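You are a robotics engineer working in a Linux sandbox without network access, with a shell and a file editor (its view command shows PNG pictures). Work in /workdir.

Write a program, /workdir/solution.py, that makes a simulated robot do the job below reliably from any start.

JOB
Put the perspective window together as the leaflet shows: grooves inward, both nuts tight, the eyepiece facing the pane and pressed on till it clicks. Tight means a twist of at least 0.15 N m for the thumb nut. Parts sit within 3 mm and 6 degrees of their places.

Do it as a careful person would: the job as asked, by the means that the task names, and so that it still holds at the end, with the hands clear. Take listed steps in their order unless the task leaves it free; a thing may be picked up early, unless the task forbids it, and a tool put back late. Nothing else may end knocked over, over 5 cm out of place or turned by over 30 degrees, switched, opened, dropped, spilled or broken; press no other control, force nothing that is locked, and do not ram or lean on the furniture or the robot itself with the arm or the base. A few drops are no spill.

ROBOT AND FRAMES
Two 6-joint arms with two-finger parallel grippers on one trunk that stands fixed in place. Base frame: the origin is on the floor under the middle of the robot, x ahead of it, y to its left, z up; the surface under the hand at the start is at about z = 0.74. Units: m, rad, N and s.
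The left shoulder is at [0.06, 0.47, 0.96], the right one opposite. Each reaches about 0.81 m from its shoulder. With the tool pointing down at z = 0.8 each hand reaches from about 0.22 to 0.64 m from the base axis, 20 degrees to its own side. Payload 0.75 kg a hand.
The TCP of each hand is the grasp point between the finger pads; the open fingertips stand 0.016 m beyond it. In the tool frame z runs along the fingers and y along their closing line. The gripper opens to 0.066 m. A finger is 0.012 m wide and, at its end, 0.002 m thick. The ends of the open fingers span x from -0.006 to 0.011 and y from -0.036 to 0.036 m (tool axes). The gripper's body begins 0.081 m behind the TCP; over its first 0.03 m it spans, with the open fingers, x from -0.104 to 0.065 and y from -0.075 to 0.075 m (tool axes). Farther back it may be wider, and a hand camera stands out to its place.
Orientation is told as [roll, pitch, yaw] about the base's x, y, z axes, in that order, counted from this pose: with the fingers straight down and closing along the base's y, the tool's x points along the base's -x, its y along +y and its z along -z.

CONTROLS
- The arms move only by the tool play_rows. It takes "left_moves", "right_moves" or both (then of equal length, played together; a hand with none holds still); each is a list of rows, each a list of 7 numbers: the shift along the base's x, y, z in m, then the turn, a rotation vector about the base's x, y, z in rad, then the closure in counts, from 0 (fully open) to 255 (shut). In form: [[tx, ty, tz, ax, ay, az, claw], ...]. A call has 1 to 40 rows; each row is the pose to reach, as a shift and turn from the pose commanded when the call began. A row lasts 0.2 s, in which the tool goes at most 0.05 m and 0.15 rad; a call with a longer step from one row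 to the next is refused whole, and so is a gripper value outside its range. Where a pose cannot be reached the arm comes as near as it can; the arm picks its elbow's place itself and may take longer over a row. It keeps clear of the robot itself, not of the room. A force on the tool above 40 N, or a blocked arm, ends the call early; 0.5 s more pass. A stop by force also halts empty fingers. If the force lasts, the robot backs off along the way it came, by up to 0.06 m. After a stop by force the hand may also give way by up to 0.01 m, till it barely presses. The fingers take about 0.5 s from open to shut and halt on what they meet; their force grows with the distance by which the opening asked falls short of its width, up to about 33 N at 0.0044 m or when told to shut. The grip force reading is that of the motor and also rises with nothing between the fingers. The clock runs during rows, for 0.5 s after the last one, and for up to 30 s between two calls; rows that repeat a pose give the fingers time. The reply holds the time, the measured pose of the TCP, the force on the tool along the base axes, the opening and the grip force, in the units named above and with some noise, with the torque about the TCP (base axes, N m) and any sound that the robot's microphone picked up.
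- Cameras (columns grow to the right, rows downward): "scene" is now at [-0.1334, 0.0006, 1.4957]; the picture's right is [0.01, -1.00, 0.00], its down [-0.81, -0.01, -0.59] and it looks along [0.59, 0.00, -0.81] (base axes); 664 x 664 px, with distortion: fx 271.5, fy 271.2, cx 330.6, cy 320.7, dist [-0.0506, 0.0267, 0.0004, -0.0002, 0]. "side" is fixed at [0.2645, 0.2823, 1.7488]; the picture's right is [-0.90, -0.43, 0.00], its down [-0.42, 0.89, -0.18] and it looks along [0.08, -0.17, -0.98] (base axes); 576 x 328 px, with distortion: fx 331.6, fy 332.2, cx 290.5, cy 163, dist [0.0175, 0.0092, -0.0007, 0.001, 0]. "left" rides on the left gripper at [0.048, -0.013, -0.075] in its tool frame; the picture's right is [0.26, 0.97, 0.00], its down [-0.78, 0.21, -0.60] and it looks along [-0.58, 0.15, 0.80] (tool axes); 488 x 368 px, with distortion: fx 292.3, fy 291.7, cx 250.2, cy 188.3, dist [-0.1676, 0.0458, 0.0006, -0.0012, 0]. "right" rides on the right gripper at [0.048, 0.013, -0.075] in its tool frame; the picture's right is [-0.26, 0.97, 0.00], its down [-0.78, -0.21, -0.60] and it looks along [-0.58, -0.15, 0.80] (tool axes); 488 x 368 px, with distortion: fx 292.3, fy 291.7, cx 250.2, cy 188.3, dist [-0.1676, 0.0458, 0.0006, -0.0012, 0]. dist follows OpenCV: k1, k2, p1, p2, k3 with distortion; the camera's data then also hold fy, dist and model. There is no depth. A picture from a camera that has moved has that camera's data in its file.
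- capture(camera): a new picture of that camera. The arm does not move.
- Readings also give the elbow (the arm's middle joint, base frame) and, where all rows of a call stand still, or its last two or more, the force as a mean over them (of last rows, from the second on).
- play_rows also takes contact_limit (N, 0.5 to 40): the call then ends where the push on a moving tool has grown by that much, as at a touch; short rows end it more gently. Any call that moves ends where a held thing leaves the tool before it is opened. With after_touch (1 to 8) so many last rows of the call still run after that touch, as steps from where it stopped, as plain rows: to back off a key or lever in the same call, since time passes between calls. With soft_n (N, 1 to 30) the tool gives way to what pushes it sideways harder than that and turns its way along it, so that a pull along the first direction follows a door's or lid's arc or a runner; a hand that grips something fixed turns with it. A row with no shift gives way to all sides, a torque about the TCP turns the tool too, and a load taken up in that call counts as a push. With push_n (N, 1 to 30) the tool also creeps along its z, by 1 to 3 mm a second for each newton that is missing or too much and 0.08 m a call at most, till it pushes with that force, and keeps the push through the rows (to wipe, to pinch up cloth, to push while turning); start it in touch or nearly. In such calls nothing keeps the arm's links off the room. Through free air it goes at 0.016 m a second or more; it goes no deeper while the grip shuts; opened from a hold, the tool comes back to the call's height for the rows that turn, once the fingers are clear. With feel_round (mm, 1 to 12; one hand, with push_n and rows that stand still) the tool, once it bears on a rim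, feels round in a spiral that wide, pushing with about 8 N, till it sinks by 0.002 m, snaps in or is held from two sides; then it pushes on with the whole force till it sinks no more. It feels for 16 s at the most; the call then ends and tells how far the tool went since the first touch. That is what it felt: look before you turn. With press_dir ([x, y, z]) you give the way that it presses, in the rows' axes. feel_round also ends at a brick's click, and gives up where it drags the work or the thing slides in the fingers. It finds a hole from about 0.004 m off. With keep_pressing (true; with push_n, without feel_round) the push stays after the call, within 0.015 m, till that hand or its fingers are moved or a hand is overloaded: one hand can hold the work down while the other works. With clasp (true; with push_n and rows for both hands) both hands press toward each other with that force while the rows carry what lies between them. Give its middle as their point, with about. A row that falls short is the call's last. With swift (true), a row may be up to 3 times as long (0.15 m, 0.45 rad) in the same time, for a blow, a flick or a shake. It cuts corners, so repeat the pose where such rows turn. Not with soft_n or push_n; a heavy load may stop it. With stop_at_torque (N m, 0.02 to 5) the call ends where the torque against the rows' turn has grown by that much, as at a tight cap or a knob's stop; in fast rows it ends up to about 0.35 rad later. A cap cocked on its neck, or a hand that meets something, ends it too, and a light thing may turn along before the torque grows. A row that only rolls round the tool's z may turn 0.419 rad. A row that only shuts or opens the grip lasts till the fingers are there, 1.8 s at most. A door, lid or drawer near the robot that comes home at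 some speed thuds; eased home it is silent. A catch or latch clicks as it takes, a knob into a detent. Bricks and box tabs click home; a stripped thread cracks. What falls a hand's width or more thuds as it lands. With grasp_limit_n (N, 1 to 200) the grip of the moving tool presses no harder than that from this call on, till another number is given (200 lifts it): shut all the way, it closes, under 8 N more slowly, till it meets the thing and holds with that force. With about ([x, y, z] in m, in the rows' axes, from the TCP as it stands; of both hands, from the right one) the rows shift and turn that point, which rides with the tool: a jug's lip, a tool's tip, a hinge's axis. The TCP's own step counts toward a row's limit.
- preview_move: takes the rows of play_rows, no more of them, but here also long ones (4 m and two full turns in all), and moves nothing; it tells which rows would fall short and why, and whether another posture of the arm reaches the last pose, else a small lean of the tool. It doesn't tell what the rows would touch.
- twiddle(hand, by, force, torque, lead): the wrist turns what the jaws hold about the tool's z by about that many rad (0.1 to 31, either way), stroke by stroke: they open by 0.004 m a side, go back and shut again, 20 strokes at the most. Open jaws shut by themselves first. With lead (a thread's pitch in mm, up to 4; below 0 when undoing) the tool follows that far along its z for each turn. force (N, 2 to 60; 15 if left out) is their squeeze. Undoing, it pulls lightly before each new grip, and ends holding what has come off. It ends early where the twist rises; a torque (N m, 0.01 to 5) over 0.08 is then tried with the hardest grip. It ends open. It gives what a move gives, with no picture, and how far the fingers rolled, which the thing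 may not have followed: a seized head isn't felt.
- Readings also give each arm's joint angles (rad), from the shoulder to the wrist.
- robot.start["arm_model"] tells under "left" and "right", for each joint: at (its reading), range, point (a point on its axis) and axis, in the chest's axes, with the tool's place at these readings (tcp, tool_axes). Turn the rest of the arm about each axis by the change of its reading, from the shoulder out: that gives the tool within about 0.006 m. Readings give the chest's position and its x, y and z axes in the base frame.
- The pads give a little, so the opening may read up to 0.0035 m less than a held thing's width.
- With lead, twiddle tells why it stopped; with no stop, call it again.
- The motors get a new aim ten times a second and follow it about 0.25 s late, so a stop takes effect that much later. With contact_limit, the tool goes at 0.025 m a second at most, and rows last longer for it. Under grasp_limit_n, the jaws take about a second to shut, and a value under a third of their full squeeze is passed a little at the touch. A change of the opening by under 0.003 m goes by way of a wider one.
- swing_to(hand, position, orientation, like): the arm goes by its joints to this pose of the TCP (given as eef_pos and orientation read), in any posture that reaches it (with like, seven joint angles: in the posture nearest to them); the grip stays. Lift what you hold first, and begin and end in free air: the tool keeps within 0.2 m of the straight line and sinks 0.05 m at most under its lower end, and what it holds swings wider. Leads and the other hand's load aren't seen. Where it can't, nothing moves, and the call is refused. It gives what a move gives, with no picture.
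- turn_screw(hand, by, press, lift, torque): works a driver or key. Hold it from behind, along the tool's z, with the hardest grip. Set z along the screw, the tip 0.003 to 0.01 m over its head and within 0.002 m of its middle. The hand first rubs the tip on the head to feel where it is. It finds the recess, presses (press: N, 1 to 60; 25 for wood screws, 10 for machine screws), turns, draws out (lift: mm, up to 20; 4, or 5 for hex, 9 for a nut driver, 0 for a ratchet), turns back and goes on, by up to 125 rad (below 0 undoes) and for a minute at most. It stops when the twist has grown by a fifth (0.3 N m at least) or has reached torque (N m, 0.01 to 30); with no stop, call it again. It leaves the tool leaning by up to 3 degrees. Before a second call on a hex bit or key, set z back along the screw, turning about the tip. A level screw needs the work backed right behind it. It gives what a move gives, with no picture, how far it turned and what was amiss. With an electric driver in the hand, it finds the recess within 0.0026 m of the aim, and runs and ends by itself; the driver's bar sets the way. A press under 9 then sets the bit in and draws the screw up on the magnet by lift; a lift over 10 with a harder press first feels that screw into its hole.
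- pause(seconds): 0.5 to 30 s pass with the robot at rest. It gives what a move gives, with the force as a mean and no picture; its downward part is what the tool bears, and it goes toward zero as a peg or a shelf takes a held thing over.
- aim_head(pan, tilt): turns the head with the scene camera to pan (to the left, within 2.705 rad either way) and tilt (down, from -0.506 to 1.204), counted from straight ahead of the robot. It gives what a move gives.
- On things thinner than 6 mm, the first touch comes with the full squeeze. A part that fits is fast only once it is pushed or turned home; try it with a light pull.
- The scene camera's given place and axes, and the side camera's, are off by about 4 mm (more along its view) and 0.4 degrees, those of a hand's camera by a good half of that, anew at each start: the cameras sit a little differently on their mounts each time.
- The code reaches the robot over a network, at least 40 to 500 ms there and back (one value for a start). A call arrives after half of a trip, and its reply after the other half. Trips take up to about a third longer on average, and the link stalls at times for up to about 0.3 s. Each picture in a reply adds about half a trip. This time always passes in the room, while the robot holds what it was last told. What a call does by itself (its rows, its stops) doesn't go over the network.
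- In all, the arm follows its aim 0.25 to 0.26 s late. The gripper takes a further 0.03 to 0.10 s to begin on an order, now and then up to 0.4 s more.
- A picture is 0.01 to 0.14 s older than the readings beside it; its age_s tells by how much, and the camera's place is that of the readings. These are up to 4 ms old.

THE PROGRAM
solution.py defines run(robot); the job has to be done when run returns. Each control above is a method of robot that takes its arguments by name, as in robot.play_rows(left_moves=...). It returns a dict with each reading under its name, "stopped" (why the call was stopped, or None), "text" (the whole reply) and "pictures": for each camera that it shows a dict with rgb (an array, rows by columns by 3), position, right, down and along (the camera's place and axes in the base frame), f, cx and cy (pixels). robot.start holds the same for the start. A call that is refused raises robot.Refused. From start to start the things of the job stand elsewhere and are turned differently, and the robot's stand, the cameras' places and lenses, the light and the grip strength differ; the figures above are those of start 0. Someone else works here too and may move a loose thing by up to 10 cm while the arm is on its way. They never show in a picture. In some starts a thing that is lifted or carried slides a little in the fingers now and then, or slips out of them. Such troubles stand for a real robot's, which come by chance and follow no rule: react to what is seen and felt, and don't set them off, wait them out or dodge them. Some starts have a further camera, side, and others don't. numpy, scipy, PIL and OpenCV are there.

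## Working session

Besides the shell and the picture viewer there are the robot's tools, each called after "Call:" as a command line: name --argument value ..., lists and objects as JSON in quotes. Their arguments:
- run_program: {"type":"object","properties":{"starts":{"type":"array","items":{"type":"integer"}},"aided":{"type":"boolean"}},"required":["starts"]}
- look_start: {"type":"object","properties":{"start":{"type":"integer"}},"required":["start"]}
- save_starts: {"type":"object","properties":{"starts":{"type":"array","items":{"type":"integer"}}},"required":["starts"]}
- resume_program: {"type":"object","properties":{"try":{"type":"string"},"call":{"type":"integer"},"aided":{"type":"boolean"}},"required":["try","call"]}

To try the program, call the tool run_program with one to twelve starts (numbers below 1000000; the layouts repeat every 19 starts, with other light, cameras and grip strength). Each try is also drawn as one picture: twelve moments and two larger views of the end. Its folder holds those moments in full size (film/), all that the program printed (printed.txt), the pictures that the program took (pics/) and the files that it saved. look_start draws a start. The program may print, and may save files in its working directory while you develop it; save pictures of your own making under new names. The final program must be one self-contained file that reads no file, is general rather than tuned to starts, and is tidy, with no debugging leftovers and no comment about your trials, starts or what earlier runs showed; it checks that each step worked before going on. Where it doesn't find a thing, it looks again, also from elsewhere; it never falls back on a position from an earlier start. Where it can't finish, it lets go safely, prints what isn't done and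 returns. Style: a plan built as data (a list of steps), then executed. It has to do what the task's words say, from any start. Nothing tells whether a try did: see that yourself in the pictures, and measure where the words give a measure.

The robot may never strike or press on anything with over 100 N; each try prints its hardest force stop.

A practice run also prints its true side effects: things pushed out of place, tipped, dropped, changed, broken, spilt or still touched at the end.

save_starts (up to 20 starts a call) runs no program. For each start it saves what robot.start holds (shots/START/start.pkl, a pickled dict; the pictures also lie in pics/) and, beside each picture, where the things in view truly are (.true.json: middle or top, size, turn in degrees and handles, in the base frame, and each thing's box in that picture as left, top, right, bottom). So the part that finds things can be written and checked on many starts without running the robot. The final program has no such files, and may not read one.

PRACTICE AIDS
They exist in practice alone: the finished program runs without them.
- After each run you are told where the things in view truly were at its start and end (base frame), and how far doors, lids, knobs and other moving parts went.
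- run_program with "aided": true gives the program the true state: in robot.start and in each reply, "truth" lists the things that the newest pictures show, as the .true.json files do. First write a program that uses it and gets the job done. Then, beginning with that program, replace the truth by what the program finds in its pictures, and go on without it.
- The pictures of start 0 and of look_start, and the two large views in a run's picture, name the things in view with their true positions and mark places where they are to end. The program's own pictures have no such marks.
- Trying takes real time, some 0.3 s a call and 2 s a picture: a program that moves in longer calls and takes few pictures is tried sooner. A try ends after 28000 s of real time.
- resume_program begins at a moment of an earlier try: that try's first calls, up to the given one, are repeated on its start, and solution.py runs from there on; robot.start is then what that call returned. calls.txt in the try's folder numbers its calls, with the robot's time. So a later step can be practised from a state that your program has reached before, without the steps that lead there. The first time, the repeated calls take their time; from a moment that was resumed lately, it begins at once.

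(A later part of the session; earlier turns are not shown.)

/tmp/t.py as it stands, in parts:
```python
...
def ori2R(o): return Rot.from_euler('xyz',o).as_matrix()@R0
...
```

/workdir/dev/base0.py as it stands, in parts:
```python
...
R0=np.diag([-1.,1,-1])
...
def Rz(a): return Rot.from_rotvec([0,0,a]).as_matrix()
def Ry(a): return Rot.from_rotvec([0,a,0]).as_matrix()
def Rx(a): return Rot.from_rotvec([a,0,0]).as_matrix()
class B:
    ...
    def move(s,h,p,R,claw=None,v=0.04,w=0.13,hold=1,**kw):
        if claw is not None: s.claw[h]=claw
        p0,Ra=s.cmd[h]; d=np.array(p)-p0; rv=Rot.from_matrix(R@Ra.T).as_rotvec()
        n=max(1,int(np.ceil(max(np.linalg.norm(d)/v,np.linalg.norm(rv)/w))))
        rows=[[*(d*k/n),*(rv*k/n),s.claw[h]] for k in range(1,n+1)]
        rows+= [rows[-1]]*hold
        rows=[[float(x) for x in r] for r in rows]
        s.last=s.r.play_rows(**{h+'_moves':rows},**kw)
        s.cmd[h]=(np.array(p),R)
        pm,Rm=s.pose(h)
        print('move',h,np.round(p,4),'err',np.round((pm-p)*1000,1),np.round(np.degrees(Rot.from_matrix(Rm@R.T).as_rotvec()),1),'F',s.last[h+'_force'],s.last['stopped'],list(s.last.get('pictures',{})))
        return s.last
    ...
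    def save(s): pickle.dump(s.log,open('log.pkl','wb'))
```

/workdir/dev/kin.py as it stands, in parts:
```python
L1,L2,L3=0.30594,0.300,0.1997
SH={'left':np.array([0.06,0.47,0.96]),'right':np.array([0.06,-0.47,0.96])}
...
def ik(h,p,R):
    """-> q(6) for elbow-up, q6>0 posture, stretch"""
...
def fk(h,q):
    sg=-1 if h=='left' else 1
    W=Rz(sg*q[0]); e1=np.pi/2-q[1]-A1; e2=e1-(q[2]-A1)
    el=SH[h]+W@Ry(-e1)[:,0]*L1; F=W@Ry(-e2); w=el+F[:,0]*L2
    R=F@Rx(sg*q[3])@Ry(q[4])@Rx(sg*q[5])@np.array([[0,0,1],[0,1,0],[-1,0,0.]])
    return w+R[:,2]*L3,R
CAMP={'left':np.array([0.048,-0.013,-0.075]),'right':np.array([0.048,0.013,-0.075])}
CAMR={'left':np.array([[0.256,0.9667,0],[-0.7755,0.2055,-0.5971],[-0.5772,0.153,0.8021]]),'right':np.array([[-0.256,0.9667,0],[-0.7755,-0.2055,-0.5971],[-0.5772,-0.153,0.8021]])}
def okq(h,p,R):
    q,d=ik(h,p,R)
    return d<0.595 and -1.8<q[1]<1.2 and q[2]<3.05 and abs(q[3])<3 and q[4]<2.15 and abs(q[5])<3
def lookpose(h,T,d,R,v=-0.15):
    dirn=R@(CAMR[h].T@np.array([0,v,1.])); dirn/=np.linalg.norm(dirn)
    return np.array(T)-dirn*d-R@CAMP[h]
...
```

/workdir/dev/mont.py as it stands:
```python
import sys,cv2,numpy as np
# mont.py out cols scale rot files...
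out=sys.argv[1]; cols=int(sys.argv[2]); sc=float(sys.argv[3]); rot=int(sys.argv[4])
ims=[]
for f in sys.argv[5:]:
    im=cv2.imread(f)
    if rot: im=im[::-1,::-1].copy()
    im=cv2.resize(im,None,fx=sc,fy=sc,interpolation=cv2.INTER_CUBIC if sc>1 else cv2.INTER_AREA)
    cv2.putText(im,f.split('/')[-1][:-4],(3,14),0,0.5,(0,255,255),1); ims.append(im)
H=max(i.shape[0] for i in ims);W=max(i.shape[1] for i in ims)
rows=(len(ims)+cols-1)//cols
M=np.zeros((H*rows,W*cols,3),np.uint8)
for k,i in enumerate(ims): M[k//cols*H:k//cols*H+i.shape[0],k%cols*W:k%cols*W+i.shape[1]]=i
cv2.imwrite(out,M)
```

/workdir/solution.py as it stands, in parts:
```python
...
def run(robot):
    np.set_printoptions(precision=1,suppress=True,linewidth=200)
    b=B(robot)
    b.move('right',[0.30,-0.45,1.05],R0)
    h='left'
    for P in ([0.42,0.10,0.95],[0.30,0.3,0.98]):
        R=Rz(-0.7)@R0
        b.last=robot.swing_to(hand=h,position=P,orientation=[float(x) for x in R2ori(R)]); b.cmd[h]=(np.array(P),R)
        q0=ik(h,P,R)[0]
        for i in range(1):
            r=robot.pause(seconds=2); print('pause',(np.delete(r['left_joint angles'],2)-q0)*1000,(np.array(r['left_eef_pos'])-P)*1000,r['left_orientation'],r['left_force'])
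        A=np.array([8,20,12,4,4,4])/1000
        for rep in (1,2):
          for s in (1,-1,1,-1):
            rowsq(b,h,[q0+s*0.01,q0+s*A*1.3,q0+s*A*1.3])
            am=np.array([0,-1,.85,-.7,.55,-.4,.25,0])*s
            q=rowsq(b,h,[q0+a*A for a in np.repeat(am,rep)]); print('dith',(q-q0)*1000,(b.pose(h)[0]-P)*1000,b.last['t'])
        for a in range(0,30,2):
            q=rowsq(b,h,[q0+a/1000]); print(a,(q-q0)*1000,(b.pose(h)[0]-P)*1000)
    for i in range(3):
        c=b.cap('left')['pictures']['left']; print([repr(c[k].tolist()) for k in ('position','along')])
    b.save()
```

Call:
run_program --starts '[0]' --aided true

```text
start 0: the program ran to its end; ended at 123 s after 70 calls; force stops 0; side effects: none; picture: runs/008_start0/film.png
truly, at the start (base frame, m): window base middle [0.512, 0.025, 0.751], turned 81.0 degrees; grooved upright middle [0.352, 0.388, 0.825], turned -166.0 degrees; grooved upright middle [0.365, 0.334, 0.825], turned -166.0 degrees; grid pane middle [0.422, -0.218, 0.805], turned -86.0 degrees; top rail middle [0.308, -0.163, 0.759], turned -106.0 degrees; sight post middle [0.377, 0.026, 0.769], turned 35.0 degrees; thumb nut middle [0.3, 0.059, 0.747], turned -164.0 degrees; thumb nut middle [0.539, 0.322, 0.747], turned -161.0 degrees; eyepiece middle [0.508, -0.125, 0.76], turned 60.0 degrees; rail rest middle [0.308, -0.163, 0.747], turned -106.0 degrees; pane holder middle [0.422, -0.218, 0.753], turned -86.0 degrees; upright holder middle [0.365, 0.334, 0.751], turned -76.0 degrees
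truly, at the end (base frame, m): window base middle [0.512, 0.025, 0.751], turned 81.0 degrees; grooved upright middle [0.352, 0.388, 0.825], turned -166.0 degrees; grooved upright middle [0.365, 0.334, 0.825], turned -166.0 degrees; grid pane middle [0.422, -0.218, 0.805], turned -86.0 degrees; top rail middle [0.308, -0.163, 0.759], turned -106.0 degrees; sight post middle [0.377, 0.026, 0.769], turned 35.0 degrees; thumb nut middle [0.3, 0.059, 0.747], turned -164.0 degrees; thumb nut middle [0.539, 0.322, 0.747], turned -161.0 degrees; eyepiece middle [0.508, -0.125, 0.76], turned 60.0 degrees; upright holder middle [0.365, 0.334, 0.751], turned -76.0 degrees; pane holder middle [0.422, -0.218, 0.753], turned -86.0 degrees; rail rest middle [0.308, -0.163, 0.747], turned -106.0 degrees
  1.8 -14.3] 34.5
dith [-0.1 23.4 11.3  0.   5.7  1.9] [ -2.9   2.8 -14.7] 40.0
dith [-0.1 23.4  6.3  0.  -1.3 -3.1] [ -1.5   0.8 -13.7] 45.7
0 [-0.1 23.4  6.3  0.  -1.3 -3.1] [ -1.5   0.9 -13.7]
2 [-0.1 21.4  8.3  0.  -1.3 -3.1] [ -1.5   0.9 -13.7]
4 [-0.1 21.4  8.3  3.  -0.3 -3.1] [ -2.8   1.  -13.6]
6 [ 1.9 21.4  8.3  3.   6.7 -1.1] [ -4.    2.1 -13.8]
8 [ 1.9 21.4  9.3  5.  10.7  1.9] [ -5.1   2.3 -14.3]
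10 [ 3.9 21.4 11.3  7.  10.7  5.9] [ -6.4   1.4 -14.8]
12 [ 5.9 23.4 13.3 12.  15.7  5.9] [ -8.4   1.6 -15. ]
14 [ 6.9 23.4 18.3 12.  10.7  8.9] [ -9.4   0.8 -16.7]
16 [ 8.9 27.4 18.3 16.  13.7 10.9] [-10.9   0.6 -19.1]
18 [ 8.9 27.4 23.3 21.  17.7 12.9] [-13.4   0.6 -20.5]
20 [12.9 28.4 25.3 21.  15.7 17.9] [-14.6  -0.3 -21.5]
22 [13.9 35.4 27.3 21.  25.7 17.9] [-17.4   0.8 -25.4]
24 [17.9 35.4 27.3 21.  22.7 17.9] [-18.   -0.3 -25.6]
26 [19.9 39.4 27.3 26.  27.7 20.9] [-19.9  -0.7 -27.3]
28 [20.9 39.4 30.3 26.  24.7 22.9] [-21.   -1.4 -28.3]
pause [ 6.7 20.3 -0.5 -2.   1.5  3.7] [-1.1 -1.6 -5.6] [0.0, 0.019, -0.703] [5.7, -4.4, 0.6]
dith [ 1.7  9.3 11.5  0.  -0.5 -0.3] [-3.   1.4 -6.1] 70.9
dith [-3.3 13.3  6.5  0.   1.5 -5.3] [-1.5  2.  -5.8] 74.8
dith [ 1.7  9.3  9.5 -3.   3.5  1.7] [-2.8  2.2 -5.4] 78.9
dith [-0.3 14.3  4.5 -2.  -0.5 -0.3] [-1.2  1.1 -5.7] 82.9
dith [-0.3 13.3  6.5  0.  -0.5 -3.3] [-1.4  1.  -5.5] 88.4
dith [-0.3 13.3  8.5  2.   1.5 -0.3] [-2.4  1.7 -6.3] 94.0
dith [-2.3 13.3  6.5 -2.   3.5 -0.3] [-2.   1.9 -5.9] 99.5
dith [-0.3 13.3  8.5  0.  -0.5 -3.3] [-1.8  1.6 -6. ] 105.1
0 [-0.3 13.3  8.5  0.  -0.5 -3.3] [-1.8  1.6 -5.9]
2 [-0.3 13.3  8.5  0.   3.5 -2.3] [-2.6  2.2 -6. ]
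4 [-0.3 13.3  8.5  2.   3.5 -2.3] [-2.7  2.1 -6.1]
6 [-0.3 13.3  8.5  5.   5.5 -2.3] [-3.4  1.2 -6. ]
8 [-0.3 14.3  8.5  7.  10.5  1.7] [-4.3  1.7 -6.6]
10 [ 4.7 14.3 11.5  7.   6.5  6.7] [-5.7  0.5 -7.5]
12 [ 8.7 14.3 11.5  7.  10.5 11.7] [-6.8  0.2 -7.9]
14 [ 8.7 20.3 13.5  9.  17.5 11.7] [-8.6  0.9 -9.6]
16 [10.7 20.3 16.5 10.  15.5 15.7] [ -9.7   1.1 -10.8]
18 [10.7 20.3 21.5 16.  13.5 15.7] [-11.4   0.5 -11.9]
20 [15.7 23.3 21.5 19.  19.5 15.7] [-13.1  -0.7 -13.1]
22 [15.7 25.3 23.5 21.  22.5 15.7] [-14.1  -0.5 -13.7]
24 [18.7 27.3 23.5 21.  24.5 20.7] [-15.1  -0.8 -14.3]
26 [22.7 30.3 25.5 21.  24.5 24.7] [-16.1  -1.4 -15.6]
28 [22.7 35.3 25.5 26.  29.5 25.7] [-17.7  -1.2 -17. ]
['[0.2449, 0.3164, 1.0418]', '[0.4707, -0.2213, -0.8541]']
['[0.2447, 0.3165, 1.0419]', '[0.4694, -0.2206, -0.855]']
['[0.2445, 0.3166, 1.0417]', '[0.4688, -0.2206, -0.8553]']
```

```bash
cd /workdir
cat > dev/vis0.py <<'EOF'
import numpy as np, cv2
from scipy.spatial.transform import Rotation as Rot
def T(p=(0,0,0),R=None):
    M=np.eye(4); M[:3,3]=p
    if R is not None: M[:3,:3]=R
    return M
def inv(M): return T(-M[:3,:3].T@M[:3,3],M[:3,:3].T)
def app(M,P): return np.asarray(P)@M[:3,:3].T+M[:3,3]
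def rot(v): return cv2.Rodrigues(np.array(v,float))[0]
def rv(R): return Rot.from_matrix(R[:3,:3]).as_rotvec()
def flat(x,y,z,a): return T((x,y,z),rot((0,0,a)))
class Shape:
    def __init__(s,step=0.003): s.step=step; s.P=np.zeros((0,3)); s.D=np.zeros((0,3)); s.solids=[]; s.rounds=[]
    def line(s,a,b,step=None):
        a,b=np.array(a,float),np.array(b,float); L=np.linalg.norm(b-a); n=max(3,int(L/(step or s.step)))
        t=(np.arange(n)+1)/(n+1)
        s.P=np.vstack([s.P,a+t[:,None]*(b-a)]); s.D=np.vstack([s.D,np.tile((b-a)/L,(n,1))]); return s
    def loop(s,pts,step=None):
        for a,b in zip(pts,np.roll(pts,1,0)): s.line(a,b,step)
        return s
    def rect(s,x0,x1,y0,y1,z,step=None): return s.loop([(x0,y0,z),(x1,y0,z),(x1,y1,z),(x0,y1,z)],step)
    def block(s,x0,x1,y0,y1,z0,z1):
        s.solids.append((np.vstack([np.eye(3),-np.eye(3)]),np.array([x1,y1,z1,-x0,-y0,-z0]))); return s
    def box(s,x0,x1,y0,y1,z0,z1,step=None):
        s.rect(x0,x1,y0,y1,z0,step).rect(x0,x1,y0,y1,z1,step)
        for x in (x0,x1):
            for y in (y0,y1): s.line((x,y,z0),(x,y,z1),step)
        return s.block(x0,x1,y0,y1,z0,z1)
    def ring(s,c,r,axis=2,n=20):
        a=np.arange(n)*2*np.pi/n; e=np.roll(np.eye(3),-axis-1,0); u=np.outer(np.cos(a),e[0])+np.outer(np.sin(a),e[1])
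        s.P=np.vstack([s.P,np.array(c)+r*u]); s.D=np.vstack([s.D,np.cross(e[2],u)]); return u
    def rod(s,c,r,length,axis=2,n=20):
        c=np.array(c,float); e=np.eye(3)[axis]
        s.ring(c,r,axis,n); u=s.ring(c+e*length,r,axis,n)
        A=np.vstack([u,e,-e]); s.solids.append((A,A@c+np.r_[np.full(n,r*np.cos(np.pi/n)),length,0])); s.rounds.append((c,e,r,length)); return s
    def edges(s,eye):
        P,D=[s.P],[s.D]
        for c,e,r,L in s.rounds:
            w=eye-c; w=w-e*(w@e); d=np.linalg.norm(w)
            if d>1.5*r:
                n=max(3,int(L/0.0015)); t=(np.arange(n)+1)/(n+1)*L
                for sg in (1,-1):
                    P.append(c+r*(w/d*r/d+sg*np.cross(e,w/d)*np.sqrt(1-(r/d)**2))+t[:,None]*e); D.append(np.tile(e,(n,1)))
        return np.vstack(P),np.vstack(D)
    def hides(s,P,eye,grow=-0.0002):
        out=np.zeros(len(P),bool); d=eye-P
        for A,b in s.solids:
            num=b+grow-P@A.T; den=d@A.T; den=np.where(abs(den)<1e-12,1e-12,den); t=num/den
            out|=np.maximum(np.where(den<0,t,0).max(1),0)<np.where(den>0,t,1).min(1)
        return out
class View:
    def __init__(s,c):
        s.rgb=c['rgb']; s.f=np.array([c['f'],c['fy']]); s.c=np.array([c['cx'],c['cy']]); s.k=np.array(c['dist'],float)
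        U,_,V=np.linalg.svd(np.array([c['right'],c['down'],c['along']],float).T); s.T=T(c['position'],U@V)
        s.size=np.array(s.rgb.shape[1::-1])
        im=s.rgb.astype(np.float32)@np.array([[.33,.34,.33],[1.1,-1.1,0],[.3,.3,-.6]],np.float32).T
        im=cv2.GaussianBlur(im,(0,0),0.7)
        s.gx=cv2.Scharr(im,-1,1,0)/32; s.gy=cv2.Scharr(im,-1,0,1)/32
        s.free=np.ones(s.rgb.shape[:2],bool)
    def pix(s,Q):
        z=np.maximum(Q[...,2],1e-3); x,y=Q[...,0]/z,Q[...,1]/z; r=np.minimum(x*x+y*y,3); k1,k2,p1,p2,_=s.k; g=1+k1*r+k2*r*r
        return np.stack([x*g+2*p1*x*y+p2*(r+2*x*x),y*g+p1*(r+2*y*y)+2*p2*x*y],-1)*s.f+s.c
    def rays(s,uv):
        K=np.array([[s.f[0],0,s.c[0]],[0,s.f[1],s.c[1]],[0,0,1]])
        u=cv2.undistortPointsIter(np.array(uv,float).reshape(-1,1,2),K,s.k,None,None,(3,30,1e-8)).reshape(-1,2)
        return np.c_[u,np.ones(len(u))]
    def visible(s,shape,M,others=()):
        """M: thing in camera frame"""
        eye=inv(M)[:3,3]; P,D=shape.edges(eye); Q=app(M,P); uv=s.pix(Q)
        ok=(Q[:,2]>0.02)&(uv>3).all(1)&(uv<s.size-4).all(1)
        ok[ok]=s.free[uv[ok,1].astype(int),uv[ok,0].astype(int)]
        P,D,Q=P[ok],D[ok],Q[ok]
        ok=~shape.hides(P,eye)
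        for sh,N in others:
            Ni=inv(N); ok&=~sh.hides(app(Ni,Q),Ni[:3,3])
        P,D,Q=P[ok],D[ok],Q[ok]; uv=s.pix(Q)
        t=s.pix(Q+D@M[:3,:3].T*1e-4)-uv; t/=np.linalg.norm(t,axis=1,keepdims=True)+1e-12
        return P,uv,np.c_[-t[:,1],t[:,0]]
    def contrast(s,uv,n):
        m=uv.astype(np.float32); sh=m.shape[:-1]; m=m.reshape(len(m),-1,2)
        gx,gy=(cv2.remap(g,m,None,cv2.INTER_LINEAR) for g in (s.gx,s.gy)); n=n.astype(np.float32)[:,None,:]
        along=np.linalg.norm(gx*n[...,:1]+gy*n[...,1:],axis=-1); cross=np.linalg.norm(gy*n[...,:1]-gx*n[...,1:],axis=-1)
        return np.maximum(along-0.7*cross,0).reshape(sh)
    def match(s,uv,n,reach):
        d=np.arange(-int(2*reach)-2,int(2*reach)+3)*0.5
        g=s.contrast(uv[:,None]+d[None,:,None]*n[:,None],n)
        mid=g[:,1:-1]; pk=(mid>=g[:,:-2])&(mid>g[:,2:]); st=mid**2/(mid**2+25)
        sc=np.where(pk,st*np.exp(-0.5*(d[1:-1]/(0.7*reach))**2),0); j=sc.argmax(1); i=np.arange(len(j))
        a,b,c=g[i,j],g[i,j+1],g[i,j+2]
        off=d[j+1]+0.25*np.clip((a-c)/np.minimum(a-2*b+c,-1e-6),-1,1)
        return off,np.where(sc[i,j]>0,st[i,j],0)
    def slide(s,uv,n,reach,step=1.5):
        k=slice(None,None,max(1,len(uv)//200)); a=np.arange(-reach,reach+.1,step); d=np.stack(np.meshgrid(a,a),-1).reshape(-1,2)
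        g=s.contrast(uv[k,None]+d[None],n[k]); sc=(g/(g+5)).mean(0); j=sc.argmax(); return d[j],sc[j]
def fit(v,shape,M,others=(),reaches=(6,4,3,2,1.5,1.5),sig=(.03,.03,.03,.2,.2,.2)):
    M0=M; W=np.diag(1/np.array(sig)**2)
    for reach in reaches:
        P,uv,n=v.visible(shape,M,others)
        if len(P)<8: return M,0,None
        off,st=v.match(uv,n,reach); tgt=uv+off[:,None]*n
        for it in range(3):
            u=v.pix(app(M,P)); r=((tgt-u)*n).sum(1)
            J=np.stack([((v.pix(app(M@T(e[:3],rot(e[3:])),P))-u)*n).sum(1)/1e-5 for e in np.eye(6)*1e-5],1)
            w=st/(1+(r/(0.3*reach))**2)**2/0.7**2
            dM=inv(M0)@M; x=np.r_[dM[:3,3],rv(dM)]
            H=J.T@(J*w[:,None]); e=np.linalg.solve(H+W,J.T@(w*r)-W@x); M=M@T(e[:3],rot(e[3:]))
    return M,float((st*(abs(r)<0.8)).mean()),H
def coarse(v,shape,M,reach=30,others=()):
    P,uv,n=v.visible(shape,M,others)
    if len(P)<8: return M,0
    d,sc=v.slide(uv,n,reach); a,b=v.rays([uv.mean(0),uv.mean(0)+d]); ax=np.cross(a/np.linalg.norm(a),b/np.linalg.norm(b))
    return T(R=rot(ax))@M,sc
def draw(v,items,sc=2):
    im=cv2.resize(v.rgb[...,::-1],None,fx=sc,fy=sc,interpolation=cv2.INTER_CUBIC).copy()
    for sh,M in items:
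        P,uv,n=v.visible(sh,M,[i for i in items if i[1] is not M])
        for u in (uv+.5)*sc-.5: cv2.circle(im,(int(round(u[0]*8)),int(round(u[1]*8))),6,(255,0,255),-1,cv2.LINE_AA,3)
    return im
def ortho(v,M,o,ex,ey,w,h,res):
    X,Y=np.meshgrid(np.arange(-w/2,w/2+1e-9,res),np.arange(h/2,-h/2-1e-9,-res))
    uv=v.pix(app(M,np.array(o)+X[...,None]*np.array(ex)+Y[...,None]*np.array(ey))).astype(np.float32)
    return cv2.remap(v.rgb[...,::-1],uv,None,cv2.INTER_CUBIC)
EOF
cat dev/base0.py dev/kin.py > solution.py; cat >> solution.py <<'EOF'
def run(robot):
    b=B(robot); rng=np.random.default_rng(1)
    tr={t['name']:t for t in robot.start['truth']}; C=np.array(tr['window base']['centre'])
    for h,o in (('left','right'),('right','left')):
        b.move(o,[0.25,SH[o][1],1.08],R0)
        az=np.arctan2(*(C-SH[h])[1::-1]); n=0
        while n<24:
            R=Rz(az+rng.uniform(-1.5,1.5))@Ry(-rng.uniform(-.3,.6))@Rx(rng.uniform(-.2,.2))@R0
            p=lookpose(h,C+rng.normal(0,.01,3),rng.uniform(.22,.38),R,rng.uniform(-.35,-.1))
            if not okq(h,p,R) or p[2]<(0.97 if abs(p[1])>0.1 else 0.93): continue
            p0,Ra=b.cmd[h]; rv=Rot.from_matrix(R@Ra.T).as_rotvec()
            if not all(okq(h,p0+(p-p0)*t,Rot.from_rotvec(rv*t).as_matrix()@Ra) for t in np.linspace(0.1,1,10)): continue
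            r=b.move(h,p,R,hold=2); c=robot.capture(camera=h); n+=1
            b.log.append((h,ik(h,p,R)[0],r,c['pictures'][h],tr))
    b.save()
EOF
sed -i "s/^        print('move'/        if s.last['stopped']: print('move'/" solution.py dev/base0.py
```

```text
(no output)
```

Call:
run_program --starts '[0,6,7]' --aided true

```text
start 0: the program ran to its end; ended at 156 s after 98 calls; force stops 0; side effects: none; picture: runs/009_start0/film.png
truly, at the start (base frame, m): window base middle [0.512, 0.025, 0.751], turned 81.0 degrees; grooved upright middle [0.352, 0.388, 0.825], turned -166.0 degrees; grooved upright middle [0.365, 0.334, 0.825], turned -166.0 degrees; grid pane middle [0.422, -0.218, 0.805], turned -86.0 degrees; top rail middle [0.308, -0.163, 0.759], turned -106.0 degrees; sight post middle [0.377, 0.026, 0.769], turned 35.0 degrees; thumb nut middle [0.3, 0.059, 0.747], turned -164.0 degrees; thumb nut middle [0.539, 0.322, 0.747], turned -161.0 degrees; eyepiece middle [0.508, -0.125, 0.76], turned 60.0 degrees; rail rest middle [0.308, -0.163, 0.747], turned -106.0 degrees; pane holder middle [0.422, -0.218, 0.753], turned -86.0 degrees; upright holder middle [0.365, 0.334, 0.751], turned -76.0 degrees
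truly, at the end (base frame, m): window base middle [0.512, 0.025, 0.751], turned 81.0 degrees; grooved upright middle [0.352, 0.388, 0.825], turned -166.0 degrees; grooved upright middle [0.365, 0.334, 0.825], turned -166.0 degrees; grid pane middle [0.422, -0.218, 0.805], turned -86.0 degrees; top rail middle [0.308, -0.163, 0.759], turned -106.0 degrees; sight post middle [0.377, 0.026, 0.769], turned 35.0 degrees; thumb nut middle [0.3, 0.059, 0.747], turned -164.0 degrees; thumb nut middle [0.539, 0.322, 0.747], turned -161.0 degrees; eyepiece middle [0.508, -0.125, 0.76], turned 60.0 degrees; rail rest middle [0.308, -0.163, 0.747], turned -106.0 degrees; pane holder middle [0.422, -0.218, 0.753], turned -86.0 degrees; upright holder middle [0.365, 0.334, 0.751], turned -76.0 degrees

start 6: the program ran to its end; ended at 149 s after 98 calls; force stops 0; side effects: none; picture: runs/009_start6/film.png
truly, at the start (base frame, m): window base middle [0.4, -0.013, 0.751], turned 96.0 degrees; grooved upright middle [0.426, 0.348, 0.825], turned -173.0 degrees; grooved upright middle [0.432, 0.293, 0.825], turned -173.0 degrees; grid pane middle [0.447, -0.311, 0.805], turned -101.0 degrees; top rail middle [0.304, -0.343, 0.759], turned -113.0 degrees; sight post middle [0.627, 0.153, 0.769], turned -174.0 degrees; thumb nut middle [0.495, 0.161, 0.747], turned 35.0 degrees; thumb nut middle [0.27, 0.072, 0.747], turned 73.0 degrees; eyepiece middle [0.549, -0.05, 0.76], turned 53.0 degrees; pane holder middle [0.447, -0.311, 0.753], turned -101.0 degrees; upright holder middle [0.432, 0.293, 0.751], turned -83.0 degrees; rail rest middle [0.304, -0.343, 0.747], turned -113.0 degrees; leaflet middle [0.732, -0.103, 0.873], turned -99.0 degrees
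truly, at the end (base frame, m): window base middle [0.4, -0.013, 0.751], turned 96.0 degrees; grooved upright middle [0.426, 0.348, 0.825], turned -173.0 degrees; grooved upright middle [0.432, 0.293, 0.825], turned -173.0 degrees; grid pane middle [0.447, -0.311, 0.805], turned -101.0 degrees; top rail middle [0.304, -0.343, 0.759], turned -113.0 degrees; sight post middle [0.627, 0.153, 0.769], turned -174.0 degrees; thumb nut middle [0.495, 0.161, 0.747], turned 35.0 degrees; thumb nut middle [0.27, 0.072, 0.747], turned 73.0 degrees; eyepiece middle [0.549, -0.05, 0.76], turned 53.0 degrees; pane holder middle [0.447, -0.311, 0.753], turned -101.0 degrees; rail rest middle [0.304, -0.343, 0.747], turned -113.0 degrees; upright holder middle [0.432, 0.293, 0.751], turned -83.0 degrees; leaflet middle [0.732, -0.103, 0.873], turned -99.0 degrees

start 7: the program ran to its end; ended at 150 s after 98 calls; force stops 0; side effects: none; picture: runs/009_start7/film.png
truly, at the start (base frame, m): window base middle [0.447, 0.043, 0.751], turned 48.0 degrees; grooved upright middle [0.401, 0.422, 0.825], turned -169.0 degrees; grooved upright middle [0.412, 0.369, 0.825], turned -169.0 degrees; grid pane middle [0.511, -0.237, 0.805], turned -85.0 degrees; top rail middle [0.343, -0.322, 0.759], turned -72.0 degrees; sight post middle [0.292, 0.041, 0.769], turned 129.0 degrees; thumb nut middle [0.501, 0.227, 0.747], turned -86.0 degrees; thumb nut middle [0.546, 0.304, 0.747], turned -70.0 degrees; eyepiece middle [0.615, 0.102, 0.76], turned 125.0 degrees; upright holder middle [0.412, 0.369, 0.751], turned -79.0 degrees; rail rest middle [0.343, -0.322, 0.747], turned -72.0 degrees; pane holder middle [0.511, -0.237, 0.753], turned -85.0 degrees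; leaflet middle [0.783, 0.124, 0.873], turned -84.0 degrees
truly, at the end (base frame, m): window base middle [0.447, 0.043, 0.751], turned 48.0 degrees; grooved upright middle [0.401, 0.422, 0.825], turned -169.0 degrees; grooved upright middle [0.412, 0.369, 0.825], turned -169.0 degrees; grid pane middle [0.511, -0.237, 0.805], turned -85.0 degrees; top rail middle [0.343, -0.322, 0.759], turned -72.0 degrees; sight post middle [0.292, 0.041, 0.769], turned 129.0 degrees; thumb nut middle [0.501, 0.227, 0.747], turned -86.0 degrees; thumb nut middle [0.546, 0.304, 0.747], turned -70.0 degrees; eyepiece middle [0.615, 0.102, 0.76], turned 125.0 degrees; pane holder middle [0.511, -0.237, 0.753], turned -85.0 degrees; upright holder middle [0.412, 0.369, 0.751], turned -79.0 degrees; rail rest middle [0.343, -0.322, 0.747], turned -72.0 degrees
```

```bash
cd /workdir; cat > dev/cal1.py <<'EOF'
import sys,pickle; sys.path.insert(0,'dev')
from vis0 import *
np.set_printoptions(precision=1,suppress=True,linewidth=200)
base=Shape().box(-.105,.105,-.078,.078,0,.022)
def TT(t): return flat(*t['centre'][:2],t['foot_top_z'][0],np.radians(t['yaw']))
ims=[];orth=[]
L=pickle.load(open('runs/009_start0/log.pkl','rb'))
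for h,q,r,c,tr in L[::4]:
    v=View(c); v.free=cv2.erode((cv2.blur(v.rgb,(3,3)).max(2)>45).astype(np.uint8),np.ones((7,7)))>0
    W=TT(tr['window base']); M=inv(v.T)@W
    M,sc=coarse(v,base,M,40); M,s,H=fit(v,base,M)
    Tc=W@inv(M); print(h,round(sc,2),round(s,2),(Tc[:3,3]-v.T[:3,3])*1000,np.degrees(rv(Tc@inv(v.T))))
    ims.append(draw(v,[(base,M)],1)); 
    orth.append(ortho(v,M,(0,0,.022),(1,0,0),(0,1,0),.22,.16,.00025))
cv2.imwrite('/tmp/m.png',cv2.resize(np.vstack([np.hstack(ims[k:k+4]) for k in (0,4,8)]),None,fx=.6,fy=.6,interpolation=3))
cv2.imwrite('/tmp/m2.png',np.median(orth,0).astype(np.uint8))
EOF
python3 dev/cal1.py
```

```text
left 0.58 0.75 [-7.4 -8.3  2.3] [-0.6 -2.7  1.4]
left 0.58 0.74 [-10.4  -7.1   2.6] [-1.3 -1.8  0. ]
left 0.66 0.8 [-6.3 -7.1  2.6] [ 0.3 -2.8  1.9]
left 0.61 0.87 [-5.3 -5.3  3. ] [-0.1 -2.2  1.8]
left 0.63 0.71 [-7.7 -7.4  1.6] [-0.7 -2.8  1.1]
left 0.66 0.79 [-7.  -5.6  2.4] [ 0.2 -2.8  1.8]
right 0.71 0.92 [ 2.5 -6.1  3.8] [-0.5  1.3 -0.4]
right 0.71 0.92 [ 2.7 -6.1  2.9] [-0.1  1.3 -0.2]
right 0.7 0.72 [ 1.5 -5.8  2. ] [-1.1  1.  -1.2]
right 0.7 0.72 [ 1.3 -5.2  2.6] [-1.   1.3 -0.6]
right 0.71 0.73 [ 1.7 -5.3  3.2] [-1.   1.4 -0.7]
right 0.71 0.71 [ 1.7 -5.4  2.8] [-1.1  1.2 -0.9]
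```

View /tmp/m.png

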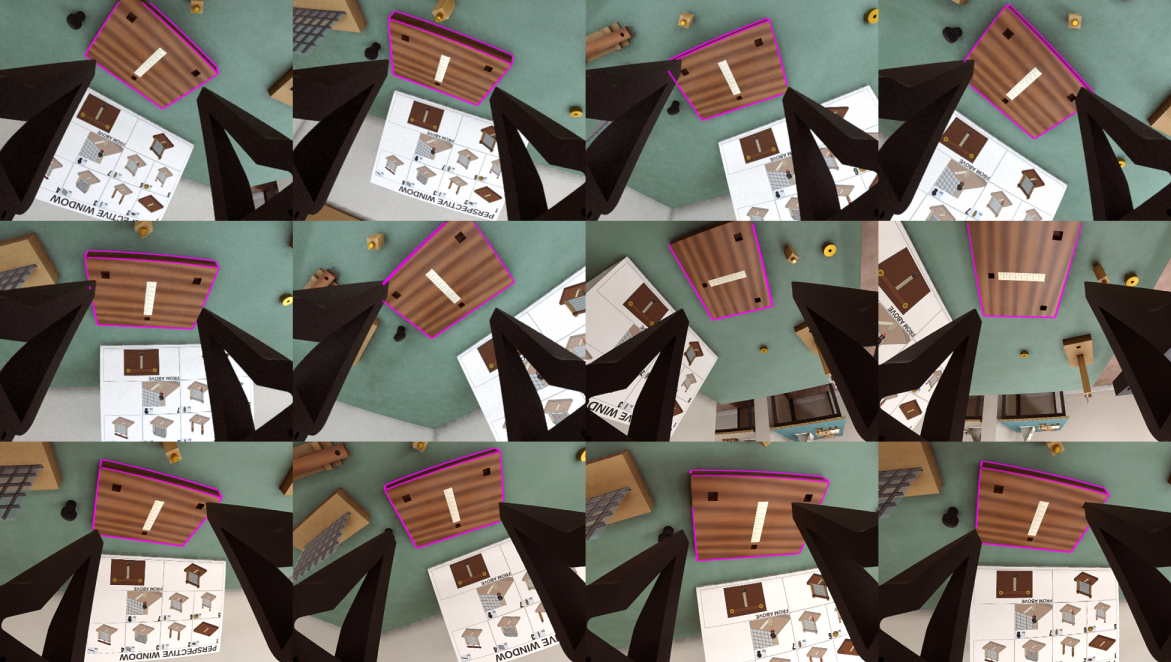

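View /tmp/m2.png

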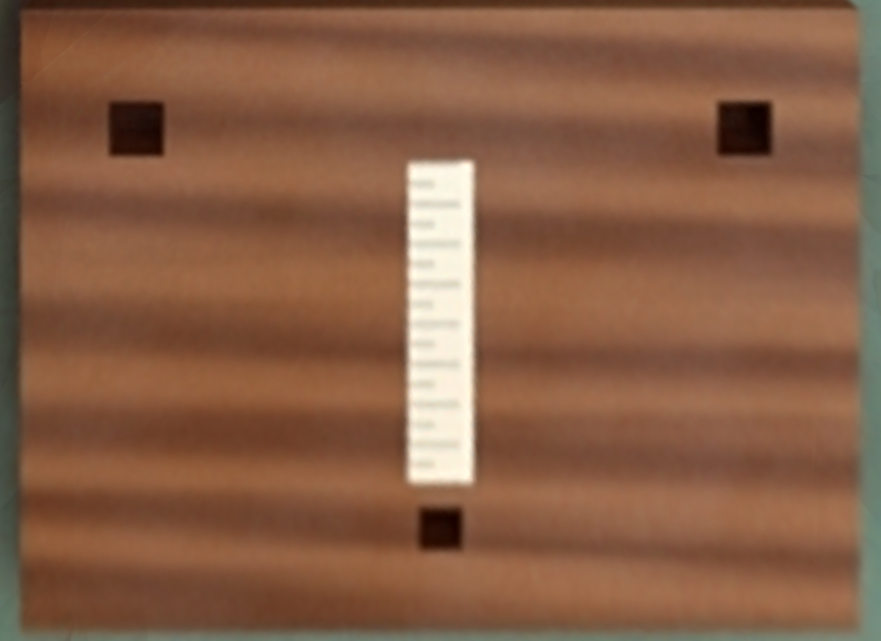

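```bash
cd /workdir; cat > dev/cal2.py <<'EOF'
import sys,pickle; sys.path.insert(0,'dev')
from vis0 import *
base=Shape().box(-.105,.105,-.078,.078,0,.022).rect(-.008,.008,-.04,.04,.0222).rect(-.00525,.00525,-.05725,-.04675,.022,.0015)
for x in (-.076,.076): base.rect(x-.00675,x+.00675,.048-.00675,.048+.00675,.022,.0015)
def TT(t): return flat(*t['centre'][:2],t['foot_top_z'][0],np.radians(t['yaw']))
out={}
for st in (0,6,7):
  L=pickle.load(open(f'runs/009_start{st}/log.pkl','rb')); o=[]
  for h,q,r,c,tr in L:
    v=View(c); v.free=cv2.erode((cv2.blur(v.rgb,(3,3)).max(2)>45).astype(np.uint8),np.ones((7,7)))>0
    W=TT(tr['window base']); M=inv(v.T)@W
    M,sc=coarse(v,base,M,40); M,s,H=fit(v,base,M)
    r={k:x for k,x in r.items() if k not in('text','truth')}
    o.append((h,q,r,v.T,M,H,s,W))
  out[st]=o
pickle.dump(out,open('/tmp/cal.pkl','wb'))
EOF
python3 dev/cal2.py; cat dev/base0.py dev/kin.py > dev/k0.py; cat > dev/cal3.py <<'EOF'
import sys,pickle; sys.path.insert(0,'dev')
from vis0 import *
from k0 import *
from scipy.optimize import least_squares
np.set_printoptions(precision=1,suppress=True,linewidth=200)
D=pickle.load(open('/tmp/cal.pkl','rb'))
for st,o in D.items():
  for hh in ('left','right'):
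    S=[x for x in o if x[0]==hh and x[6]>0.6]
    CT=T(CAMP[hh],Rot.from_matrix(CAMR[hh].T).as_matrix())
    Q=[];
    for h,q,r,Tc,M,H,s,W in S:
        Tt=Tc@inv(CT); Q.append(ik(h,Tt[:3,3],Tt[:3,:3])[0])
    Q=np.array(Q); dq=np.array([q-x[1] for q,x in zip(Q,S)]); sgn=np.sign(np.diff(Q,axis=0,prepend=Q[:1]))
    for mode in ('off','off+back'):
      def res(x,raw=False):
        out=[]
        for i,(h,q,r,Tc,M,H,s,W) in enumerate(S):
            qq=Q[i]+x[:6]+(x[12:18]*sgn[i] if 'back' in mode else 0)
            C=T(*fk(h,qq))@CT@T(x[6:9],rot(x[9:12]))
            E=inv(M)@inv(C)@W@T(x[18:21],rot((0,0,x[21]))); e=np.r_[E[:3,3],rv(E)]
            out.append(e if raw else np.r_[e[:3]/.0007,e[3:]/.003])
        if raw: return np.array(out)
        return np.r_[np.ravel(out),x[:6]/.04,x[6:9]/.002,x[9:12]/.004,x[12:18]/.01,x[18:21]/.0003,x[21]/.005]
      f=least_squares(res,np.zeros(22),loss='soft_l1'); e=res(f.x,True)
      print(st,hh,len(S),mode,'rms',e.std(0)*1000,'off',f.x[:6]*1000,'cam',f.x[6:12]*1000,'back',f.x[12:18]*1000)
    print('    Qrange',Q.std(0),'fit sd',np.median([np.sqrt(np.diag(np.linalg.inv(x[5]))) for x in S],0)*1000)
EOF
python3 dev/cal3.py
```

```text
0 left 24 off rms [0.3 0.3 0.6 1.  1.8 0.9] off [ 16.7  -1.8   5.3 -35.3 -31.4  33.3] cam [ 0.4  1.  -4.2 -4.6  2.6  1.3] back [ 0.  0. -0. -0.  0.  0.]
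0 left 24 off+back rms [0.3 0.3 0.6 1.1 1.8 0.9] off [ 17.6  -4.6   8.9 -35.2 -32.   33.8] cam [ 0.3  0.7 -3.9 -4.8  2.8  1.4] back [ 0.2  0.3 -0.1  0.   0.1  0. ]
    Qrange [0.1 0.2 0.4 0.2 0.3 0.7] fit sd [0.1 0.2 0.3 2.7 2.8 1.5]
0 right 24 off rms [0.3 0.4 0.4 2.5 1.1 0.9] off [-10.3   1.1  -2.6  12.   24.8   6.7] cam [-0.2  1.4 -2.4 -0.6 -5.5 -2.7] back [ 0.  0. -0.  0. -0.  0.]
0 right 24 off+back rms [0.3 0.4 0.4 2.4 1.1 1. ] off [-10.3   1.8  -4.   12.   25.6   6.7] cam [-0.2  1.4 -2.3 -0.6 -5.4 -2.7] back [ 0.   0.1  0.2  0.  -0.3 -0.3]
    Qrange [0.2 0.2 0.3 0.2 0.2 0.7] fit sd [0.2 0.2 0.3 3.  2.3 1.4]
6 left 24 off rms [0.3 0.3 0.5 2.6 1.6 1. ] off [ 2.5 -1.7 -2.5 -0.5  7.1  1.3] cam [-1.1  1.5 -0.2 -3.  -0.2  0.1] back [-0.  0. -0. -0.  0. -0.]
6 left 24 off+back rms [0.3 0.3 0.5 2.5 1.6 1.1] off [ 2.5 -2.  -1.9 -0.5  6.7  1.6] cam [-1.1  1.5 -0.3 -3.  -0.2  0.1] back [ 0.1 -0.1 -0.4  0.2 -0.2  0.3]
    Qrange [0.1 0.2 0.3 0.2 0.3 0.8] fit sd [0.1 0.1 0.2 3.4 2.5 1.2]
6 right 24 off rms [ 0.5  0.3  1.3 11.4  0.9  0.7] off [ 17.4  -8.7  15.1 -26.6 -36.3 -39. ] cam [ 2.1 -1.  -3.  -3.5  1.   0. ] back [-0.  0. -0.  0. -0. -0.]
6 right 24 off+back rms [ 0.5  0.3  1.3 11.5  1.   0.7] off [ 17.6  -9.4  15.3 -26.8 -35.9 -38.2] cam [ 2.2 -1.1 -2.8 -3.3  0.9 -0. ] back [ 0.1  1.   1.6 -0.2  1.2  0.4]
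    Qrange [0.2 0.1 0.3 0.2 0.2 1.1] fit sd [0.1 0.1 0.3 3.6 2.7 1.4]
7 left 24 off rms [0.2 0.4 0.6 2.3 1.8 0.9] off [-20.7   7.1 -13.3  23.6  61.1 -63.1] cam [ 0.1  2.1  3.4  3.8 -1.5 -0.7] back [-0. -0.  0.  0. -0. -0.]
7 left 24 off+back rms [0.2 0.4 0.6 2.3 1.8 1. ] off [-20.9  10.8 -18.6  23.6  62.8 -61.5] cam [-0.   2.3  3.2  3.8 -1.6 -0.7] back [-0.  -0.5  0.1  0.3 -0.2 -0.3]
    Qrange [0.1 0.1 0.2 0.1 0.1 0.8] fit sd [0.1 0.1 0.3 2.9 2.8 1.2]
7 right 24 off rms [0.2 0.2 0.3 1.5 1.1 0.7] off [-0.7  0.3 -0.9 -7.3  7.4 53.1] cam [ 0.5 -0.9  3.8 -2.7  0.9  0.9] back [-0. -0.  0. -0. -0.  0.]
7 right 24 off+back rms [0.2 0.2 0.3 1.6 1.1 0.8] off [-0.7  0.8 -1.8 -7.3  7.9 53. ] cam [ 0.5 -1.   3.8 -2.7  0.9  1. ] back [-0.1  0.2  0.3 -0.1 -0.  -0.2]
    Qrange [0.2 0.2 0.4 0.2 0.3 0.8] fit sd [0.2 0.1 0.3 3.4 2.1 1.4]
```

```bash
cd /workdir
cat > dev/cal4.py <<'EOF'
import sys,pickle; sys.path.insert(0,'dev')
from vis0 import *
from k0 import *
np.set_printoptions(precision=4,suppress=True,linewidth=200)
D=pickle.load(open('/tmp/cal.pkl','rb'))
for st,o in D.items():
  for hh in ('left','right'):
    S=[x for x in o if x[0]==hh]
    E=np.array([inv(T(x[2][hh+'_eef_pos'],ori2R(x[2][hh+'_orientation'])))@x[3] for x in S])
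    print(st,hh,E[:,:3,3].mean(0),E[:,:3,3].std(0),np.mean([rv(e) for e in E],0),np.std([rv(e) for e in E],0))
    Q=np.array([ik(hh,x[2][hh+'_eef_pos'],ori2R(x[2][hh+'_orientation']))[0] for x in S]); C=np.array([x[1] for x in S]); J=np.array([np.delete(x[2][hh+'_joint angles'],2) for x in S])
    print('   ik-read',(Q-J).mean(0),(Q-J).std(0))
    sg=np.sign(np.diff(C,axis=0)); e=(Q-C)[1:]
    for j in range(6):
        r=[np.hypot(*(fk(hh,q)[0]-SH[hh])[:2]) for q in Q[1:]]
        A=np.c_[np.ones(len(e)),sg[:,j]]; c=np.linalg.lstsq(A,e[:,j],rcond=None)[0]; print('  ',(c*1000).round(1),round((e[:,j]-A@c).std()*1000,1),end='')
    print()
EOF
python3 dev/cal4.py
```

```text
0 left [ 0.0472 -0.0124 -0.0746] [0.0002 0.0004 0.0002] [-0.5437 -0.4194  1.2637] [0.0011 0.0007 0.0005]
   ik-read [ 0.0003 -0.0018  0.0028 -0.0003 -0.0012  0.0012] [0.0008 0.0012 0.0022 0.0012 0.0015 0.0012]
   [-4.3 -3.1] 4.3   [12.5 -5.1] 11.2   [1.7 0.6] 18.7   [11.7 -1.2] 11.2   [4.3 5.1] 15.7   [-5.1 -2.4] 7.2
0 right [ 0.0473  0.0126 -0.0745] [0.0002 0.0003 0.0002] [-0.4474 -0.5824  1.7589] [0.0009 0.0008 0.0006]
   ik-read [ 0.0001 -0.0017  0.0024 -0.     -0.0008  0.0008] [0.0006 0.0009 0.0015 0.0011 0.0012 0.001 ]
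   [-5.3 -0.8] 4.3   [ 7.5 -7.6] 15.2   [1.9 0.6] 26.4   [14.4 -1.7] 10.7   [7.3 3.2] 24.1   [-10.1  -5.8] 6.8
6 left [ 0.0474 -0.0121 -0.0746] [0.0004 0.0003 0.0002] [-0.5437 -0.4186  1.2668] [0.0012 0.0009 0.0006]
   ik-read [-0.0002 -0.0018  0.0025 -0.     -0.0012  0.0012] [0.0007 0.0009 0.0015 0.0015 0.0013 0.0013]
   [-6.2 -2.1] 3.1   [11.5 -7.7] 16.4   [-2.2 -4. ] 22.0   [15.6  1.1] 9.0   [14.1 -0.5] 22.0   [-8.9 -4.5] 7.4
6 right [ 0.0473  0.0127 -0.0745] [0.0002 0.0005 0.0001] [-0.4486 -0.5837  1.7611] [0.0013 0.0012 0.0005]
   ik-read [ 0.     -0.0017  0.0023 -0.0002 -0.0008  0.0011] [0.0007 0.001  0.0019 0.0009 0.0013 0.0008]
   [-3.8 -2. ] 5.2   [12.2  0.3] 21.9   [-11.1  11.1] 37.6   [ 8.8 -0.9] 13.5   [19.3 10. ] 30.9   [-5.9 -3.2] 7.5
7 left [ 0.0484 -0.0125 -0.0746] [0.0002 0.0006 0.0002] [-0.544  -0.4185  1.2624] [0.0008 0.0007 0.0006]
   ik-read [ 0.0001 -0.0023  0.0032  0.0001 -0.0016  0.0008] [0.0006 0.0009 0.0013 0.001  0.0011 0.0008]
   [-5.9 -2.1] 4.1   [17.8 -7.1] 12.8   [-12.3  -2.1] 16.5   [12.8 -2. ] 9.2   [14.   0.3] 16.8   [-10.   -3.3] 6.4
7 right [ 0.0479  0.0131 -0.0746] [0.0005 0.0002 0.0002] [-0.4484 -0.5816  1.7575] [0.0007 0.001  0.0006]
   ik-read [-0.     -0.0019  0.0025 -0.0004 -0.001   0.0015] [0.0007 0.0008 0.0012 0.0011 0.0013 0.0014]
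   [-6.2 -0.6] 3.9   [ 8.1 -0.4] 23.3   [-5.7  5.9] 41.4   [19.7  0.3] 9.0   [19.2  2.1] 34.3   [-12.1  -3.1] 9.6
```

```bash
cd /workdir; cat > dev/cal5.py <<'EOF'
import sys,pickle; sys.path.insert(0,'dev')
from vis0 import *
import k0
from scipy.optimize import least_squares
np.set_printoptions(precision=5,suppress=True,linewidth=200)
D=pickle.load(open('/tmp/cal.pkl','rb'))
for hh in ('left','right'):
  for st,o in D.items():
    S=[x for x in o if x[0]==hh]
    E=np.array([inv(T(*k0.fk(hh,np.delete(x[2][hh+'_joint angles'],2))))@x[3] for x in S])
    F=np.array([inv(T(*k0.fk(hh,np.delete(x[2][hh+'_joint angles'],2))))@T(x[2][hh+'_eef_pos'],k0.ori2R(x[2][hh+'_orientation'])) for x in S])
    G=np.array([k0.fk(hh,np.delete(x[2][hh+'_joint angles'],2))[0]-x[2][hh+'_eef_pos'] for x in S])
    print(st,hh,E[:,:3,3].mean(0),np.mean([rv(e) for e in E],0),'tool',F[:,:3,3].mean(0),F[:,:3,3].std(0),np.mean([rv(e) for e in F],0),'w',G.mean(0),S[0][2]['chest position'])
for i in (0,6,7):
  m=pickle.load(open(f'shots/{i}/start.pkl','rb'))['arm_model']
  for h in m:
    P=np.array(m[h]['point']); print(np.linalg.norm(P[3]-P[1]),np.linalg.norm(P[5]-P[3]),np.linalg.norm(m[h]['tcp']-P[5]), k0.fk(h,np.delete(m[h]['at'],2))[0]-m[h]['tcp']-[0,0,.96])
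EOF
python3 dev/cal5.py
```

```text
0 left [ 0.04741 -0.01247 -0.07474] [-0.54436 -0.41953  1.26306] tool [ 0.00018 -0.00007 -0.00017] [0.00025 0.00045 0.00029] [-0.00028 -0.00054 -0.00063] w [ 0.00027 -0.00016 -0.00012] [0.0002, 0.0, 0.96]
6 left [ 0.0476  -0.01211 -0.07477] [-0.54464 -0.41888  1.26555] tool [ 0.00018  0.00005 -0.00018] [0.00035 0.00034 0.00032] [-0.00018 -0.00089 -0.00114] w [ 0.00008 -0.00031 -0.00017] [-0.0001, 0.0001, 0.96]
7 left [ 0.04864 -0.01263 -0.07474] [-0.54474 -0.41922  1.2615 ] tool [ 0.0002  -0.00009 -0.00019] [0.00031 0.00039 0.0003 ] [ 0.00006 -0.00108 -0.00063] w [ 0.00029 -0.00024 -0.00018] [-0.0, -0.0, 0.96]
0 right [ 0.04758  0.01258 -0.07475] [-0.4477  -0.58321  1.75933] tool [ 0.0002  -0.00004 -0.00027] [0.00033 0.0004  0.00036] [ 0.00019 -0.00058  0.00061] w [ 0.00022  0.00025 -0.00021] [0.0002, 0.0, 0.96]
6 right [ 0.04747  0.01271 -0.07468] [-0.4491  -0.58429  1.762  ] tool [ 0.00009 -0.00001 -0.00018] [0.00037 0.00033 0.00035] [-0.00022 -0.00061  0.00099] w [ 0.00013  0.00026 -0.00019] [-0.0001, 0.0001, 0.96]
7 right [ 0.04824  0.01317 -0.07482] [-0.44838 -0.5825   1.75857] tool [ 0.00029 -0.00005 -0.00027] [0.00027 0.00031 0.00032] [ 0.00021 -0.00045  0.00121] w [ 0.00012  0.00033 -0.0002 ] [-0.0, -0.0, 0.96]
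0.3058675530356236 0.2999848829524581 0.19975319772158842 [ 0.00022 -0.00034 -0.00007]
0.30585259521540764 0.29995404648045676 0.19974856695355794 [ 0.00018  0.00034 -0.00018]
0.3058801235778487 0.29996489794640974 0.19974719021803533 [ 0.00021 -0.00034 -0.     ]
0.30583636147456367 0.30001068314311746 0.19975207132843456 [ 0.00015  0.00031 -0.00005]
0.30588994753015336 0.3000022333250204 0.1997445869103841 [ 0.00029 -0.00029 -0.00005]
0.30580775006529837 0.30007072499662474 0.19974616391810884 [ 0.00015  0.0004  -0.00013]
```

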